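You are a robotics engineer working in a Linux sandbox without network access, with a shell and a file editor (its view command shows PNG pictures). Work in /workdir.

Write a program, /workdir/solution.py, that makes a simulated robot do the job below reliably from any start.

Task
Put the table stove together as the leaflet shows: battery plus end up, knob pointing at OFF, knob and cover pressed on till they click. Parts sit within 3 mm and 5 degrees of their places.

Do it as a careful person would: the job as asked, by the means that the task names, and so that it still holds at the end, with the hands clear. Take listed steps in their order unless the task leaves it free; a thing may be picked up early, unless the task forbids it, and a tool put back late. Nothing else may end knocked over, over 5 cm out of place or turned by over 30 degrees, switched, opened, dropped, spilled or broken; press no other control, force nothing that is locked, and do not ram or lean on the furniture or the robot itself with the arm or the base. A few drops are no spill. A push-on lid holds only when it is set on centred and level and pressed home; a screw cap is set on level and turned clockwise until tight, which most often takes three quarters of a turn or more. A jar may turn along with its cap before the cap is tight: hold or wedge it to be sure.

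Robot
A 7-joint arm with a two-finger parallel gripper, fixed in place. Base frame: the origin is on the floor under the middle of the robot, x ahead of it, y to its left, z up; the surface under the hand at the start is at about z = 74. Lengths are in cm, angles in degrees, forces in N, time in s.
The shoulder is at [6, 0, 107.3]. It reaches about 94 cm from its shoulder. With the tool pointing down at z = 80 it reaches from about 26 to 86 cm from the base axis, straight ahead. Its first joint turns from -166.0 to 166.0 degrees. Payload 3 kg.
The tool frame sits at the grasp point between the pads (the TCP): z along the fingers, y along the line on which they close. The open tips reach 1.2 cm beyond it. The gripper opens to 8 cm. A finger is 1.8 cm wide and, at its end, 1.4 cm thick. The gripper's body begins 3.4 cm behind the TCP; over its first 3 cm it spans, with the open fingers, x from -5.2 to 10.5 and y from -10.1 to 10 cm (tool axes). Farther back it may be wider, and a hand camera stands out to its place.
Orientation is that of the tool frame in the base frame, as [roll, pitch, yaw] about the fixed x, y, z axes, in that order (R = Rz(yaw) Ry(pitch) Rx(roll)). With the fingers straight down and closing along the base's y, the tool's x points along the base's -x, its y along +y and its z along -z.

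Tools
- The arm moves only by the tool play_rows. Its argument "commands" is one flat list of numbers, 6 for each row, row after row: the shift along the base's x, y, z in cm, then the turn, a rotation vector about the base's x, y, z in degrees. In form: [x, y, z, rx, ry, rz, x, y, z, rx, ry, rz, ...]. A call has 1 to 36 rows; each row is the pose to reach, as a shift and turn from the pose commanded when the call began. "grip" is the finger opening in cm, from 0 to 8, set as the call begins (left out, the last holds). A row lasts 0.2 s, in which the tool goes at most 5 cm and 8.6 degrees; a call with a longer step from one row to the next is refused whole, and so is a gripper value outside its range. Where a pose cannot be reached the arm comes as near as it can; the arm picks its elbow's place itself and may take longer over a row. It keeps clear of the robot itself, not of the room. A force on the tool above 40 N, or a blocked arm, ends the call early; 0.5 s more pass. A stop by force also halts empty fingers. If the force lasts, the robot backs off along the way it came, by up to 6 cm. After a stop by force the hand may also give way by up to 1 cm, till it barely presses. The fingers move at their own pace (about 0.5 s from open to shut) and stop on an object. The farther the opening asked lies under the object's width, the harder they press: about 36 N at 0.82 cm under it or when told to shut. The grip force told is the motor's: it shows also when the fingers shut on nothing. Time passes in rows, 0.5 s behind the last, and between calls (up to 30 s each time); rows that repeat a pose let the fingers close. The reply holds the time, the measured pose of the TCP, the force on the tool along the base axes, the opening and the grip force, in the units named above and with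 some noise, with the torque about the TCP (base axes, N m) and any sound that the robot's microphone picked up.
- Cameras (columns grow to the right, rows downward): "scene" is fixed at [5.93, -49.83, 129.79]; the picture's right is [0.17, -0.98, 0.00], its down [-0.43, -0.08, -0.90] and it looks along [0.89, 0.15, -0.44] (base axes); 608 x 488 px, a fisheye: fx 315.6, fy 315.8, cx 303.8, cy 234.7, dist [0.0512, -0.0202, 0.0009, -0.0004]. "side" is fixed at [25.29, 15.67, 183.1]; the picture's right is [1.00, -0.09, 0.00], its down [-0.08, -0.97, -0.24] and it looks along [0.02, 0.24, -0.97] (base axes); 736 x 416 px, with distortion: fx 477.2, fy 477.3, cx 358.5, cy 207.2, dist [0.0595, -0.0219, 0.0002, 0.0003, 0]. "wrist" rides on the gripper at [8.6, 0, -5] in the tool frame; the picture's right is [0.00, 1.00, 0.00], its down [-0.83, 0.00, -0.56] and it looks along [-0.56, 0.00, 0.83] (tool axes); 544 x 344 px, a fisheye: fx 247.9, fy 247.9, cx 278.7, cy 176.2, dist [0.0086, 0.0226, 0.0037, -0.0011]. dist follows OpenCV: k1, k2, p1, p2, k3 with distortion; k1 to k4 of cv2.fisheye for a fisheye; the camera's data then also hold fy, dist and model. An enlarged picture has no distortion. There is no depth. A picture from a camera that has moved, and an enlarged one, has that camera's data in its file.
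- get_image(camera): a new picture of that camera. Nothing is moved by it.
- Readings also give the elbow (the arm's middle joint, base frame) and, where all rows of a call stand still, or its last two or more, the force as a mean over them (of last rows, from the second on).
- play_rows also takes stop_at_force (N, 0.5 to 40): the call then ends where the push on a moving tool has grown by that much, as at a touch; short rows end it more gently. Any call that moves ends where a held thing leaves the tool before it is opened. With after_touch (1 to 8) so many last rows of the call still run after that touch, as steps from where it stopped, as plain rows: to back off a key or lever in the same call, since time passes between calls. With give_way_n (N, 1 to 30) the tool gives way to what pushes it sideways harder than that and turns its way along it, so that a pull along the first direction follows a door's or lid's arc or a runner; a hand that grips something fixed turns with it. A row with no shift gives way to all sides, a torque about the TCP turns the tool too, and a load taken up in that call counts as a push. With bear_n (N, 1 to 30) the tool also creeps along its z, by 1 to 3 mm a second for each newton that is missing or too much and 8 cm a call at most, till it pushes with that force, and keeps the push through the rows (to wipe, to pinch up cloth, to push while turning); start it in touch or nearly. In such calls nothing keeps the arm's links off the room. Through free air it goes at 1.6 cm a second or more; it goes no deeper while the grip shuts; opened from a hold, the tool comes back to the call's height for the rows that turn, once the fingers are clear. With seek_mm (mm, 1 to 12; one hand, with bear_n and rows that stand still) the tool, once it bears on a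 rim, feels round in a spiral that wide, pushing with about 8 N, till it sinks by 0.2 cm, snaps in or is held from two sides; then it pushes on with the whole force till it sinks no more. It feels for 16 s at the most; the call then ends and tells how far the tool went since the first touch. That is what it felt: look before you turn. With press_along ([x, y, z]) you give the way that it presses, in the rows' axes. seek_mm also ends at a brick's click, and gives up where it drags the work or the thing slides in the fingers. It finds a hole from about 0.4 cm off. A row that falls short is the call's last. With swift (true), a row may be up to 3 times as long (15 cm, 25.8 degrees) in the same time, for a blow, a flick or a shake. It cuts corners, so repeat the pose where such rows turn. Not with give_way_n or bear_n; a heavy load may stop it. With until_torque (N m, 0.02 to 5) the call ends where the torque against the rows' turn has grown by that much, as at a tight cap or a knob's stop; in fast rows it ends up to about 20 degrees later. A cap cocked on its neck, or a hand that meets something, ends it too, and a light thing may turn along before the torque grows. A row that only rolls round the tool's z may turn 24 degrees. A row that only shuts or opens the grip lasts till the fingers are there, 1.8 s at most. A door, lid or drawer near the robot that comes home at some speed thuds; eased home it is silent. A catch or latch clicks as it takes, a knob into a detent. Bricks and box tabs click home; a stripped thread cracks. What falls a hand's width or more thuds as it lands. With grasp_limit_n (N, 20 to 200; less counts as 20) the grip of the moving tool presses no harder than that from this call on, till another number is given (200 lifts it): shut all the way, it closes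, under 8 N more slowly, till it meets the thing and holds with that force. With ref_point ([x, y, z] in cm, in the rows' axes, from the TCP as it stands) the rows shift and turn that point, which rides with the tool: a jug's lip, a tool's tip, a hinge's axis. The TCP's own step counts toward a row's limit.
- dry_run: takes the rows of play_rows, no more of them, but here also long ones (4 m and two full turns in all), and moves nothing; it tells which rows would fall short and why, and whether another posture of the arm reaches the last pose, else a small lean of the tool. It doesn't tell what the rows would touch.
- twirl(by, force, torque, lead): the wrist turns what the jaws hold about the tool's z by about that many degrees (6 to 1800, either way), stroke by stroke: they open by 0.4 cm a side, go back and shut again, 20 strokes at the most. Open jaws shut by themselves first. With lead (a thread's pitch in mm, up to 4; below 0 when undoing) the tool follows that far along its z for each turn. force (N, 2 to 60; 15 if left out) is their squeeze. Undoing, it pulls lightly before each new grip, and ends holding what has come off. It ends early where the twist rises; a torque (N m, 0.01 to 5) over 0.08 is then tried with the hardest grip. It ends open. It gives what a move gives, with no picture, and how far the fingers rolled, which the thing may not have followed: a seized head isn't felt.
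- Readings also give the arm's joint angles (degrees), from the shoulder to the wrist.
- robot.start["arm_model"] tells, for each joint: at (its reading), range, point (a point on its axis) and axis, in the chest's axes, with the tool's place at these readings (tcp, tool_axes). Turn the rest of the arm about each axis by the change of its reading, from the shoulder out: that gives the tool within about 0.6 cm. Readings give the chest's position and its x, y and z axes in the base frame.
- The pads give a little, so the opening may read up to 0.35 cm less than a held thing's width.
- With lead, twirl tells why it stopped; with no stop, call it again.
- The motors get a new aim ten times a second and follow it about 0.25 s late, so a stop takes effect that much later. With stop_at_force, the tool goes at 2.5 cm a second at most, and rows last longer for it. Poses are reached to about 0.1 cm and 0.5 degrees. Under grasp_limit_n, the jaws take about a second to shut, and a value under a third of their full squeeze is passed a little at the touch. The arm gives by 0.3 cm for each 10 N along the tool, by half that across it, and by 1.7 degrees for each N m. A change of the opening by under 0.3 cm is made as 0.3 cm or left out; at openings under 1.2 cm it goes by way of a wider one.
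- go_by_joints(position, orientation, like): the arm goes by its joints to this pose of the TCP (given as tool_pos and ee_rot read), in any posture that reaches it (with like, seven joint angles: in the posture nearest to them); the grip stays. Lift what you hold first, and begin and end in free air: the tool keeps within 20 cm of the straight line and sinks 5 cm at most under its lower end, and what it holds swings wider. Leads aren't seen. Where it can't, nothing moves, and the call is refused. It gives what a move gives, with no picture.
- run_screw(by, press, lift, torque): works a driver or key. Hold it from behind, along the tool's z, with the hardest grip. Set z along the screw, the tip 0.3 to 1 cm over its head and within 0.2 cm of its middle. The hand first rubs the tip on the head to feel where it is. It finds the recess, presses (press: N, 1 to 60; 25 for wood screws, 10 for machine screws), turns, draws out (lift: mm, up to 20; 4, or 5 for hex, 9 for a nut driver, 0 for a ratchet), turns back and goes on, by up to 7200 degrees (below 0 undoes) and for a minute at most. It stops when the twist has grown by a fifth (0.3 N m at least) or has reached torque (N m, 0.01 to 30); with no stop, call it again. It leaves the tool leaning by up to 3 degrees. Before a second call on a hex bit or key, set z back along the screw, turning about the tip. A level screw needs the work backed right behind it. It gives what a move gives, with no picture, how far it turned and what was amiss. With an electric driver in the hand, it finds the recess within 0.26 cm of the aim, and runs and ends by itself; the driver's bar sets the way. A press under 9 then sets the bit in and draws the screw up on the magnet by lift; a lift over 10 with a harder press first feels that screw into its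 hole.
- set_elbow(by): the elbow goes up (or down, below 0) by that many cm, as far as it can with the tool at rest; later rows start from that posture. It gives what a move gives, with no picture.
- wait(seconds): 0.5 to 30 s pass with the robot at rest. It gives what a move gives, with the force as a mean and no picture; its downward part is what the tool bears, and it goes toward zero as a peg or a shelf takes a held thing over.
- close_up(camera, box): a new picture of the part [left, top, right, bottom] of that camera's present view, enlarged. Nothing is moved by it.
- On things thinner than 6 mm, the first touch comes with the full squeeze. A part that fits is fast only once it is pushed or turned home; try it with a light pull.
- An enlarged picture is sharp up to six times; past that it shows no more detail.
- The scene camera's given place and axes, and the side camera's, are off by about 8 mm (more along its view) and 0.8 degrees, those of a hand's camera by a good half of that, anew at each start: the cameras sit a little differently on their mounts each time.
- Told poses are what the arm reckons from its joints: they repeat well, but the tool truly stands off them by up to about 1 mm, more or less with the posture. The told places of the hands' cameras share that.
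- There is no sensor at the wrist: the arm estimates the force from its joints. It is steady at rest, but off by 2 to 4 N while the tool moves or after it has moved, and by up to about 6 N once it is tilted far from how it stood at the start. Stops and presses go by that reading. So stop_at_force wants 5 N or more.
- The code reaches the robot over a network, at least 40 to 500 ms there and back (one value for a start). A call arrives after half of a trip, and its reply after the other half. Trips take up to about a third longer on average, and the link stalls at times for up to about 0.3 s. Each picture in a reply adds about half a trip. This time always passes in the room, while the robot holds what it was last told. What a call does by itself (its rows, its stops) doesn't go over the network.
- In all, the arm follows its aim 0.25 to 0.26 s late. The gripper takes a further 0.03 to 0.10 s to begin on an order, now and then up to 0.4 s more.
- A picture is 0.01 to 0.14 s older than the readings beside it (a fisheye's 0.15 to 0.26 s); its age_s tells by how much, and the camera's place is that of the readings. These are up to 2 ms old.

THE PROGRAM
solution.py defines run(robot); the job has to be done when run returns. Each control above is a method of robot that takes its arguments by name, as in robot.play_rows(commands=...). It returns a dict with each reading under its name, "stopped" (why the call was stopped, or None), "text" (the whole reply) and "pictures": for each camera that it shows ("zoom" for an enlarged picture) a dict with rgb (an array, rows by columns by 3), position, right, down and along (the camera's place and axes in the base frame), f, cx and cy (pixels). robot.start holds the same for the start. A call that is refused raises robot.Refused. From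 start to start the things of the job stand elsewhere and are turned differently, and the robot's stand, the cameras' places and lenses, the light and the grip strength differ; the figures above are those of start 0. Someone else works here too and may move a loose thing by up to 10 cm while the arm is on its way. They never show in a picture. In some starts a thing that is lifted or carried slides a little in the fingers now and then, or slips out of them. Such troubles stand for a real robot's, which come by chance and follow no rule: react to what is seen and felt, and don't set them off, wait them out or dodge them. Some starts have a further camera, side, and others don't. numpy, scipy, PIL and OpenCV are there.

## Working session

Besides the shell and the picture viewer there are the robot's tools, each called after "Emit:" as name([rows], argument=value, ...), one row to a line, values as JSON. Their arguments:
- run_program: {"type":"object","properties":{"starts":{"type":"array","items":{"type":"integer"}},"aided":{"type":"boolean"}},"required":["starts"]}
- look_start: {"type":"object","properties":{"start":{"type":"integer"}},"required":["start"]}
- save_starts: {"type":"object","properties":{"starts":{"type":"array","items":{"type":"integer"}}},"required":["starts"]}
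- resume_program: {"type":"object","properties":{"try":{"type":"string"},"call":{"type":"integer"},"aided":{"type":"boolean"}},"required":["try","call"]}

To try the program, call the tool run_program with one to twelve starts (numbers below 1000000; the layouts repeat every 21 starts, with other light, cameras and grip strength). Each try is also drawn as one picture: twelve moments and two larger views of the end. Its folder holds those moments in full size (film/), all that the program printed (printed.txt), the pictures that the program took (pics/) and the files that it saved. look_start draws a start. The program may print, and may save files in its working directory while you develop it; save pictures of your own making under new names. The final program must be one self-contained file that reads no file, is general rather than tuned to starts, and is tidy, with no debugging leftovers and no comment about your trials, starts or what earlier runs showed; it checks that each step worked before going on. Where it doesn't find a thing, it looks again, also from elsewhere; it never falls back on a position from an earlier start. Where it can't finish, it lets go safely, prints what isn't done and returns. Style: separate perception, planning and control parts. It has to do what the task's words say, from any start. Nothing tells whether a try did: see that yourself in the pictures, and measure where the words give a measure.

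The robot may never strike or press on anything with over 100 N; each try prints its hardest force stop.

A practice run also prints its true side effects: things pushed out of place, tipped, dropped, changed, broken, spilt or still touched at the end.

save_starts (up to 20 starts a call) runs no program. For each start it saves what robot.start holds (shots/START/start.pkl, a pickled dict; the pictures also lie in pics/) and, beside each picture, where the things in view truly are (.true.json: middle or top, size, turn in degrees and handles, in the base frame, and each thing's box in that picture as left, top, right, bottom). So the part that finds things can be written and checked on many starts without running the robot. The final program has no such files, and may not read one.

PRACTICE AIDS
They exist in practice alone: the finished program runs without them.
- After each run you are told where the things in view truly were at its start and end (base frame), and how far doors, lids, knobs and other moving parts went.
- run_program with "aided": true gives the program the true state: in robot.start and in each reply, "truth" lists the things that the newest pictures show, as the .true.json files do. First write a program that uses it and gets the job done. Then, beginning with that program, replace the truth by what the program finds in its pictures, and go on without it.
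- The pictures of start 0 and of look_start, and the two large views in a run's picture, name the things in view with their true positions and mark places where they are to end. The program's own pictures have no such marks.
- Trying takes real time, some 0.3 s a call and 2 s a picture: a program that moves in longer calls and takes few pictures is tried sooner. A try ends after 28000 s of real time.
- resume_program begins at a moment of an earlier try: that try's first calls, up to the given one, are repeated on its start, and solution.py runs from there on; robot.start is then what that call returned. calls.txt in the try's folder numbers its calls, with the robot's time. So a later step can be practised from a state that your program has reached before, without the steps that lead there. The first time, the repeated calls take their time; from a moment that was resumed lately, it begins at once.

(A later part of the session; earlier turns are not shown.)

```bash
cd /workdir; cat dev/src/55_steps.py dev/src/60_planner.py
```

```text
# ======================================================================================
# Planning, part 2: the leaflet's steps and the ways to hold each part
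# ======================================================================================


@dataclass(eq=False)
class Step:
    """A part and its seat in the frame of a base; it enters the seat depth above its end."""

    shape: Shape
    seat: np.ndarray
    depth: float
    pressed: bool = False
    clicks: bool = False
    topples: bool = False
    base: Shape = STOVE


STEPS = [
    Step(IGNITER, raised(frame(SPARK_SOCKET), 0.4), 1.4),
    Step(PROBE, raised(frame(PROBE_SOCKET), 0.4), 1.4),
    Step(HEAD, frame(Z * 0.4), 1.6),
    Step(PAN, frame(), 0.4),
    Step(RING, frame(Z * 3.8), 1.2),
    Step(CAP, frame(Z * 3.8), 1.2, pressed=True),
    *(Step(FIN, pose, 1.58, topples=True) for pose in SLOTS),
    Step(BATTERY, raised(frame(WELL), -3.8), 5.2, pressed=True),
    Step(COVER, frame(WELL), 1.4, pressed=True, clicks=True),
    Step(KNOB, raised(frame(STEM, Z * 90), 0.2), 1.1, pressed=True, clicks=True),
]

# All seats that a part can stand on, for instance to be gripped anew.
SEATS = STEPS + [Step(FIN, pose, 1.4, base=STAND) for pose in HOLDERS]
SEATS += [replace(step, seat=step.seat @ frame(turn=Z * 180)) for step in SEATS if step.shape is FIN]


def spread_for(width, play):
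    """The opening that leaves play at each side of a part."""
    return float(np.clip(width + 2 * play, 1.5, 8))


@dataclass(eq=False)
class Grip:
    """The tool's pose in the frame of a part, the part's width there, and what speaks against it.

    For a shallow grip the fingertips go on down till they touch what the part lies on.
    A hand that comes askew, by a motion given in its own frame, turns the part as it closes.
    """

    tool: np.ndarray
    width: float
    cost: float
    shallow: bool = False
    skew: np.ndarray = field(default_factory=frame)

    @property
    def approach(self):
        return self.tool @ self.skew

    def opening(self, play):
        return spread_for(self.width, play + norm(turn_between(self.tool, self.approach)) / 45)


def grips(tips, width, cost=0.0, at=(0, 0), headings=(0,)):
    """Grips from above at several pitches, with the fingertips reaching down to the height tips."""
    found = []
    for pitch in range(-40, 31, 10):
        height = tips + 1.2 * np.cos(np.radians(pitch)) + 0.9 * abs(np.sin(np.radians(pitch)))
        found += [Grip(tool_pose((*at, height), heading, pitch), width, cost + abs(pitch) / 25)
                  for heading in headings]
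    return found


GRIPS = {
    IGNITER: grips(1.75, 1.2) + grips(3.85, 0.24, 4),
    PROBE: grips(1.75, 1.2) + grips(3.8, 0.6, 4),
    HEAD: grips(1.9, 5.4) + grips(3.55, 2.8, 2),
    PAN: grips(0.8, 0.3, 0, (7.29, 0), (90, -90)) + grips(1.15, 0.3, 1, (7.29, 0), (90, -90)),
    RING: grips(0.25, 5.8),
    CAP: grips(1.42, 2.4),
    FIN: grips(5.55, 6.6, 0, (2.1, 0), (90, -90)) + grips(5.0, 0.5, 8, (0.3, 0), (0, 180)),
    BATTERY: grips(4.6, 3.3),
    COVER: grips(0.9, 5.0),
    KNOB: grips(0.25, 4.0, headings=range(0, 360, 15)),
}

# Where a fallen part can be pinched: a point, the closing line (None: any diameter), width and cost.
PINCHES = {
    IGNITER: [(Z * 2.4, None, 1.2, 0), (Z * 2.9, None, 1.2, 0.3), (Z * 2.25, Z, 4.5, 4)],
    PROBE: [(Z * 2.4, None, 1.2, 0), (Z * 2.9, None, 1.2, 0.3), (Z * 2.4, Z, 4.8, 4)],
    HEAD: [(Z * 2.75, None, 5.4, 0), (Z * 4.1, None, 2.8, 2), (Z * 0.7, None, 2.15, 2), (Z * 2.3, Z, 4.6, 4)],
    PAN: [],
    RING: [(Z * 0.55, None, 5.8, 0)],
    CAP: [(Z * 1.65, None, 2.4, 0), (Z * 0.5, None, 1.05, 2), (Z * 1.18, Z, 2.35, 4)],
    FIN: [((0, 0, 4.4), X, 2.4, 0), ((2.1, 0, 6.65), X, 6.6, 1.5), ((0, 0, 2.5), X, 2.4, 1), ((0, 0, 0.9), X, 2.4, 2),
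          ((3, 0, 6.7), Z, 1.4, 3), ((4.5, 0, 6.8), Z, 1.05, 4), ((0.3, 0, 3.7), Z, 7.4, 3),
          ((0, 0, 6.5), Y, 0.5, 4), ((4.3, 0, 6.9), Y, 0.5, 4), ((0, 0, 3.5), Y, 0.5, 4), ((0, 0, 0.9), Y, 0.5, 4)],
    BATTERY: [(Z * 4.0, None, 3.3, 0), (Z * 5.0, None, 3.3, 0.5), (Z * 2.5, None, 3.3, 0), (Z * 1.2, None, 3.3, 0.5),
              (Z * 3.07, Z, 6.15, 4)],
    COVER: [(Z * 1.8, None, 5.0, 0)],
    KNOB: [(Z * 0.65, None, 4.0, 0), (Z * 1.8, X, 4.0, 0.5), (Z * 2.1, Y, 0.94, 2)],
}
PAD = lattice(np.linspace(-0.9, 0.9, 37), [0], np.linspace(-0.6, 1.2, 37))
SPINS = [frame(turn=Z * angle) for angle in range(0, 360, 15)]
PITCHED = np.array([tool_pose((0, 0, 0), 0, pitch) for pitch in range(-180, 180)])


def equivalents(shape, pose):
    """The poses in which a part looks as it does in this one."""
    return np.array([pose @ spin for spin in SPINS] if is_round(shape) else [pose])


def way_out(tool):
    """The steepest direction in which open fingers can leave a part."""
    return unit(Z - tool[..., :3, 1] * tool[..., 2:3, 1])


def grips_for(part):
    """The usual grips, and for a part that is not upright those that suit the way it lies."""
    found = list(GRIPS[part.shape])
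    if not is_round(part.shape) and lean_of(part.pose) <= 12:
        slants = np.degrees([np.arcsin((part.pose @ grip.tool)[2, 1]) for grip in found])
        found = [replace(grip, skew=frame(turn=X * slant)) for grip, slant in zip(found, slants)]
    for point, line, width, cost in PINCHES[part.shape] if lean_of(part.pose) > 12 else ():
        line = unit(np.cross(part.pose[:3, 2] + X * 1e-6, Z)) if line is None else part.pose[:3, :3] @ line
        up = unit(Z - line * line[2])
        for side, pitch, depth in lattice((1, -1), range(-60, 46, 5), (1.2, 0.8, 0.48, 0)) if up[2] > 0.7 else ():
            tool = np.eye(4)
            tool[:3, :3] = np.column_stack([np.cross(up, line * side), line * side, -up])
            tool = tool @ frame(turn=-Y * pitch)
            pad = apply(tool, PAD)
            spot = pad[abs(pad @ up - (pad @ up).min() - depth) < 0.06].mean(0)
            tool = inverse(part.pose) @ shifted(tool, apply(part.pose, point) - spot)
            found.append(Grip(tool, width, cost + 0.4 / max(depth, 0.16) + (pitch / 45) ** 2, depth == 0))
    return found


def askew_grips(part):
    """Grips for a tight place: at a slant for a part that stands, with a twist for one that lies."""
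    if lean_of(part.pose) <= 12:
        return [replace(grip, tool=frame(turn=Z * spin) @ grip.tool, skew=frame(turn=X * slant),
                        cost=grip.cost + abs(slant) / 10)
                for grip in GRIPS[part.shape] if is_round(part.shape) and grip.cost < 2
                for spin, slant in lattice((0, 5, 10), span(20, 10))]
    found = []
    for grip in grips_for(part):
        up = (part.pose @ grip.tool)[2, :3]
        found += [replace(grip, skew=frame(Z, up * twist) @ frame(-Z), cost=grip.cost + abs(twist) / 8)
                  for twist in (-36, -24, -12, 12, 24, 36) if grip.width < 3.5 and up[2] < -0.85]
    return found


def tumbles(shape, poses):
    """How a part tumbles when it is let go on the table in each of a full circle of poses, a degree apart.

    Returns for each the lean at which it is likely to come to rest, and how far its weight sinks.
    """
    heights = (poses[:, 2, :3] @ (WEIGHTS[shape] - shape.hull).T).max(1)
    rests = heights <= np.minimum(np.roll(heights, 1), np.roll(heights, -1))
    around = (np.arange(360)[:, None] + np.arange(-180, 180)) % 360
    level = heights[around[:, 178:183]].max(1, keepdims=True)
    valleys = np.cumsum(heights[around] > level, axis=1)
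    reached = rests[around] & (valleys == valleys[:, 180:181])
    leans = (lean_of(poses)[around] * reached).max(1)
    return leans[around[:, 176:185]].mean(1), heights - np.where(reached, heights[around], level).min(1)


def offset_from(part, seat):
    """How far a part's foot or middle is from where it would be on its seat, and how far it is turned."""
    pose = inverse(seat) @ part.pose
    distance = max(norm(apply(pose, point) - point) for point in (np.zeros(3), part.shape.middle))
    return distance, lean_of(pose) if is_round(part.shape) else norm(turn_between(np.eye(4), pose))


# ======================================================================================
# Planning, part 3: grasps, view points and ways that keep clear of everything
# ======================================================================================

LEAST_GAPS = np.array([0.07] * 2 + [0.2] * 2 + [0.25] * 6)
EASY_GAPS = np.array([0.5] * 2 + [1.0] * 2 + [2.5] * 6)
NO_WAY = 1000.0
HOVER = 8.0


class Setback(Exception):
    """Something did not go as planned; the step may be tried again."""


class Impasse(Exception):
    """The job cannot be finished."""


@dataclass
class Landing:
    """The pose that a held part is to take, on a step's seat or on the table.

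    The fingers open to opening when the part is short of that pose.
    """

    pose: np.ndarray
    opening: float
    short: float = 0.0
    step: Step = None


class Planner:
    def __init__(self, kinematics, world):
        self.kinematics, self.world = kinematics, world
        self.forget_setbacks()

    def forget_setbacks(self):
        """Tool poses that have failed are shunned, and a bump makes the planner wary, till a step is done."""
        self.shunned, self.wary = [], False

    def room_gap(self, points):
        """How far points are from the table top, the wall and the robot's own column."""
        gaps = np.minimum(points[..., 2] - TABLE, self.kinematics.radius(points) - 12)
        table = self.world.table
        return np.minimum(gaps, table.half[0] - 1.5 - apply(inverse(table.pose), points)[..., 0]) if table else gaps

    def room_gaps(self, tools, opening):
        """For each tool pose the gap between each box of the hand and the room."""
        corners = np.einsum("tij,bcj->tbci", tools[:, :3, :3], hand_corners(opening))
        return self.room_gap(corners + tools[:, None, None, :3, 3]).min(2)

    def hand_gaps(self, tool, opening, things):
        """The gap at each box of the hand: a row for the room and one for each thing close by."""
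        boxes, back = hand_boxes(opening), inverse(tool)
        middles, halves = boxes.mean(2), np.ptp(boxes, axis=2) / 2
        corners = apply(tool, hand_corners(opening))
        rows = [self.room_gap(corners).min(1)]
        low, high = corners.min((0, 1)) - 3, corners.max((0, 1)) + 3
        for thing in things:
            if norm(thing.middle - np.clip(thing.middle, low, high)) < thing.shape.reach:
                skin = thing.skin(1.0 if thing.shape is LEAFLET else 0.45)
                skin = apply(back, skin[skin[:, 2] > low[2]])
                skin = skin[(abs(skin - (2.7, 0, -10)) < (11, 14.5, 14)).all(1)].astype(np.float32)
                if len(skin):
                    beyond = np.maximum(abs(skin[:, None] - np.float32(middles)) - np.float32(halves), 0)
                    rows.append(np.sqrt(np.einsum("ijk,ijk->ij", beyond, beyond).min(0)) - (thing.shape is LEAFLET))
        return np.array(rows)

    def reach_costs(self, tools):
        """What speaks against each tool pose on the part of the arm's joints and links."""
        joints, room = self.kinematics.solve(tools)
        _, axes, places = self.kinematics.forward(joints)
        knuckles = places[:, 5:6] + axes[:, 5:6] * [[-6], [6]]
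        links = np.concatenate([np.linspace(places[:, 3], places[:, 5], 6, axis=1), knuckles], 1)
        free = self.room_gap(links[:, 4:]).min(1) > 7
        skins = np.vstack([thing.skin(2.0) for thing in self.world.without(self.world.held)])
        free &= KDTree(skins).query(links, distance_upper_bound=9)[0].min(1) > 8
        folded = np.maximum(joints[:, 3] - 144, 0) / 8 + np.maximum(5 - joints[:, 5], 0) / 8
        return np.where(free & (room > 3), 3 * np.maximum(1 - room / 25, 0) ** 2 + folded ** 2, NO_WAY)

    def best_station(self, tools, opening, things, biases=0.0, bound=NO_WAY):
        """Of poses for the tool to come down to, the cost and the number of the best one under bound."""
        costs = 8 * abs(tools[:, 2, 1]) + abs(self.kinematics.roll(tools) + 20) / 400 + biases
        costs += [5.0 * sum(is_near(tool, other, 3, 18) for other in self.shunned) ** 2 for tool in tools]
        costs[(tools[:, 2, 2] > -0.2) | (abs(tools[:, 2, 1]) > 0.72)] = NO_WAY
        costs[(self.room_gaps(tools, opening) < LEAST_GAPS).any(1)] = NO_WAY
        hovers, some, best = tools.copy(), costs < bound, (bound, None)
        hovers[:, :3, 3] += way_out(tools) * HOVER
        if some.any():
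            costs[some] += self.reach_costs(np.concatenate([tools[some], hovers[some]])).reshape(2, -1).max(0)
        for number in np.argsort(costs):
            crowding = 0.0
            for share in (0, 0.25, 0.55, 1):
                if costs[number] + crowding < best[0]:
                    gaps = self.hand_gaps(blend(tools[number], hovers[number], share), opening, things)
                    squeeze = (np.maximum(1 - gaps / EASY_GAPS, 0) ** 3).max(1).sum() * 3
                    crowding = max(crowding, squeeze if (gaps >= LEAST_GAPS).all() else NO_WAY)
            if costs[number] + crowding < best[0]:
                best = costs[number] + crowding, number
        return best

    def seat(self, step):
        return self.world.get(step.base).pose @ step.seat

    def free_seats(self, part, reach=np.inf):
        """The seats within reach of a part on which no other part of its kind stands."""
        twins = [other.pose for other in self.world.certain(part).things if other.shape is part.shape]
        poses = {step: self.seat(step) for step in SEATS if step.shape is part.shape}
        return [step for step, pose in poses.items() if not any(is_near(twin, pose, 1, 181) for twin in twins)
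                and norm((apply(pose, part.shape.middle) - part.middle)[:2]) < reach]

    def seating(self, part, grip, steps, bound=NO_WAY):
        """The cost of bringing a held part to one of some seats, and how to (None if there is no way under bound)."""
        others, best = self.world.without(part), (bound, None)
        for step, short, play in product(steps, (0, 0.35, 0.7, 1.6, 2.6), (0.45, 0.2)):
            extra, opening = 6 * short / step.depth + 2 * (play < 0.3), spread_for(grip.width, play)
            if short <= max(step.depth - 0.45, 0) and extra < best[0]:
                poses = equivalents(part.shape, self.seat(step))
                tools = raised(poses @ grip.tool, short + 0.1)
                cost, number = self.best_station(tools, opening, others, extra, best[0])
                if number is not None:
                    best = cost, Landing(poses[number], opening, short, step)
        return best

    def parking(self, part, grip, place, bound=NO_WAY):
        """Like seating, for setting a part down at a place on the table, so that it ends as upright as may be."""
        held, tools = inverse(grip.tool), PITCHED.copy()
        poses = tools @ held
        leans, falls = tumbles(part.shape, poses)
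        tools[:, :2, 3] -= (poses @ (*part.shape.middle, 1))[:, :2]
        tools[:, 2, 3] -= (poses[:, 2, :3] @ part.shape.hull.T).min(1) + poses[:, 2, 3]
        some, opening = slice(100, 235, 3), spread_for(grip.width, 0.9)
        tools = np.concatenate([shifted(spin @ tools[some], place) for spin in SPINS[::2]])
        biases = np.tile((leans / 6 + 3 * falls)[some], len(SPINS[::2]))
        cost, number = self.best_station(raised(tools, 0.1), opening, self.world.without(part), biases, bound)
        return cost, None if number is None else Landing(tools[number] @ held, opening)

    def free_place(self, part):
        """A place on the table with much room round it, well within reach and not far from the part."""
        places = self.world.table.places(2.0, 8)
        taken = KDTree(np.vstack([thing.skin(1.0)[:, :2] for thing in self.world.without(part)]))
        worth = np.minimum(taken.query(places[:, :2])[0], 17) + np.minimum(self.world.table.inset(places), 14)
        worth -= np.maximum(abs(self.kinematics.radius(places) - 52) - 10, 0) / 2
        return places[(worth - norm(places - part.middle, axis=1) / 25).argmax()]

    def destinations(self, part, step):
        """Where a part may go and what that detour costs: to its own seat, or for a better grip elsewhere."""
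        return [(0, self.seating, [step]), (25, self.seating, self.free_seats(part)),
                (35, self.parking, self.free_place(part))]

    def landing(self, part, grip, step):
        """Where to take a held part, or None."""
        best = NO_WAY, None
        for detour, plan, goal in self.destinations(part, step):
            if detour < best[0]:
                cost, landing = plan(part, grip, goal, best[0] - detour)
                best = (cost + detour, landing) if landing else best
        return best[1]

    def takings(self, part, choices):
        """For each of the grips that there is room for: its cost, itself, the part's matching pose, the opening."""
        poses, options = equivalents(part.shape, part.pose), []
        for grip in choices:
            best, tools = (NO_WAY,), poses @ grip.approach
            for play, extra in ((0.9, 0), (0.4, 1), (0.2, 3)):
                cost, number = self.best_station(tools, grip.opening(play), self.world.things, extra + grip.cost, best[0])
                if number is not None:
                    best = cost, grip, poses[number], grip.opening(play)
            if best[0] < NO_WAY:
                options.append(best)
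        return sorted(options, key=lambda option: option[0])

    def grasp(self, part, step):
        """The grip, the part's matching pose and the opening that serve best to bring it on its way, or None."""
        options = self.takings(part, grips_for(part)) or self.takings(part, askew_grips(part))
        best = NO_WAY, None
        for detour, plan, goal in self.destinations(part, step):
            for cost, *option in options:
                if cost + detour < best[0]:
                    more, landing = plan(part, option[0], goal, best[0] - cost - detour)
                    best = (cost + detour + more, option) if landing else best
        return best[1]

    def touching(self, part, spots, biases=0.0):
        """A tool pose in which the shut fingers stand on one of some spots on a part."""
        choices = grips(0, 0, headings=range(0, 360, 15))
        tools = np.array([shifted(grip.tool, spot) for spot in spots for grip in choices])
        biases = np.add.outer(np.zeros(len(spots)) + biases, [2 * grip.cost for grip in choices]).ravel()
        number = self.best_station(tools, 0, self.world.without(part), biases)[1]
        if number is None:
            raise Setback(f"there is no room for the fingers at the {part.shape.name}")
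        return tools[number]

    def dragging(self, part):
        """Two tool poses between which the shut fingers, standing on a part, draw it into the open."""
        skin, others, weight = part.skin(0.45), self.world.without(part), apply(part.pose, WEIGHTS[part.shape])
        points = [weight, *(weight + thinned(skin, 6)) / 2]
        spots = np.array([skin[(skin[:, 2] - norm((skin - point)[:, :2], axis=1) / 2).argmax()] for point in points])
        start = self.touching(part, spots, norm(spots - weight, axis=1))
        walls = np.vstack([thing.skin(0.6) for thing in others])
        walls, options = KDTree(walls[walls[:, 2] > skin[:, 2].min() + 0.15, :2]), []
        for way in circle(1, 0, 0.26)[1]:
            shifts = way * np.arange(9)[:, None]
            gaps = walls.query((skin + shifts[:, None])[..., :2], distance_upper_bound=8)[0].clip(0, 8)
            levels = self.world.supported(weight + 1.3 * shifts)[:, 2]
            for shift, gap, level in zip(shifts[1:], gaps[1:], levels[1:]):
                if gap.min() < min(gaps[0].min(), 0.6) or level != levels[0] or self.world.table.inset(weight + shift) < 5:
                    break
                if (self.hand_gaps(shifted(start, shift), 0, others) < LEAST_GAPS).any():
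                    break
                options.append((gap.mean() - self.reach_costs([shifted(start, shift)])[0], shifted(start, shift)))
        if not options:
            raise Setback(f"there is no room to take the {part.shape.name}")
        return start, best_first(options)[0][1]

    def unloading(self, part, tool):
        """The tool's pose, moved to a free place and as far down as the hand can go."""
        place = self.free_place(part)
        goal = frame(turn=Z * (self.kinematics.azimuth(place) - self.kinematics.azimuth(tool[:3, 3]))) @ tool
        goal[:3, 3] = place
        return raised(goal, 0.3 - self.room_gaps(goal[None], 8).min())

    def view_point(self, points, distance, mount, earlier):
        """A tool pose from which the camera sees the points, from another side than the earlier views."""
        target, tools, biases = points.mean(0), [], []
        things = self.world.without(self.world.held)
        for extra, swing, pitch in lattice((0, 8, 16), span(160, 20), (-25, -10, 10, 25)):
            tool = tool_pose((0, 0, 0), self.kinematics.azimuth(target) + swing, pitch)
            tools.append(shifted(tool, target - apply(tool @ mount, Z * (distance + extra))))
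            apart = min([norm((tool @ mount)[:3, 2] - unit(target - view.eye)) for view in earlier], default=1)
            biases.append(extra / 8 + abs(swing) / 90 + abs(pitch + 10) / 30 + 10 * max(0.55 - apart, 0))
        costs, best = self.reach_costs(np.array(tools)) + biases, (NO_WAY, None)
        for number in np.argsort(costs):
            if costs[number] < best[0] and self.hand_gaps(tools[number], 8, things).min() > 2.5:
                eye = (tools[number] @ mount)[:3, 3]
                cost = costs[number] + 6 * np.any([thing.hides(points, eye) for thing in things], axis=0).mean()
                best = (cost, tools[number]) if cost < best[0] else best
        if best[1] is None:
            raise Setback("there is no place to look from")
        return best[1]

    def hub(self, pose, height):
        """A tool pose between the robot and the given one, where the hand has room to turn."""
        return tool_pose(self.kinematics.place(self.kinematics.azimuth(pose[:3, 3]), 46, height), heading_of(pose))

    def route(self, start, end, opening):
        """The way to end, if need be by way of places where the hand has room to turn."""
        body = hand_skin(round(opening, 1))
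        if self.world.held:
            body = np.vstack([body, apply(inverse(start), self.world.held.skin(0.6))])
        for stops in ([start, end], [start, self.hub(start, TABLE + 25), self.hub(end, TABLE + 25), end]):
            legs = [self.way(*ends, body, opening) for ends in zip(stops, stops[1:])]
            if all(leg is not None for leg in legs):
                return np.concatenate(legs)
        raise Setback("there is no clear way")

    def way(self, start, end, body, opening):
        """Tool poses up from start and across to end, or to above end where things close by are tall.

        A part is carried low and away from the table's edges. The empty hand, which goes fast,
        stays over everything that someone might have pushed into its way.
        """
        load = self.world.held
        things = self.world.without(load)
        under = Relief(things, 2)
        around = Relief([thing for thing in things if thing.shape is not LEAFLET], 12)
        aside = unit(np.cross(Z, (end - start)[:3, 3])) * min(norm((end - start)[:2, 3]) / 25, 1)
        options = []
        for bow in span(20, 5):
            tools = self.crossing(start, end, TABLE, bow * aside)
            tools[:, 2, 3] = 0
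            points = [apply(tool, body) for tool in tools]
            heights = np.array([(under.at(some) - some[:, 2]).max() for some in points])
            if not load or self.wary:
                hang = np.array([-some[:, 2].min() for some in points])
                heights = np.maximum(heights, np.maximum(around.at(tools[:, :3, 3]), TABLE + 4) + hang)
            heights = np.array([start[2, 3], *(heights + 1.5), end[2, 3]])
            heights = np.max([heights[:-2], heights[1:-1], heights[2:]], axis=0)
            tools[:, 2, 3] = np.minimum(np.maximum.accumulate(heights), np.maximum.accumulate(heights[::-1])[::-1])
            brink = np.maximum(1 - self.world.table.inset(tools[:, :3, 3]) / 15, 0).mean() if load else 0
            if self.room_gaps(tools[1:], opening).min() > 0.2:
                options.append((-tools[:, 2, 3].mean() - abs(bow) / 8 - 12 * brink, tools))
        for _, tools in best_first(options):
            if self.reach_costs(tools[1:]).max() < NO_WAY:
                return tools
        return None

    def crossing(self, start, end, height, bow):
        """Poses from over start to over end, no lower than height, bulging sideways by bow."""
        kinematics, ends = self.kinematics, np.array([start, end])
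        rolls, places = kinematics.roll(ends), np.maximum(ends[:, :3, 3], (-np.inf, -np.inf, height))
        leans = [frame(turn=-Z * heading_of(pose)) @ pose for pose in ends]
        count = int(max((norm(places[1] - places[0]) + norm(bow)) / 2.5, np.ptp(rolls) / 6, norm(turn_between(*leans)) / 6)) + 2
        tools = []
        for share in np.linspace(0, 1, count):
            place = places[0] + share * (places[1] - places[0]) + 4 * share * (1 - share) * bow
            heading = kinematics.azimuth(place) - rolls[0] - share * (rolls[1] - rolls[0])
            tools.append(frame(turn=Z * heading) @ blend(*leans, share))
            tools[-1][:3, 3] = place
        return np.array(tools)
```

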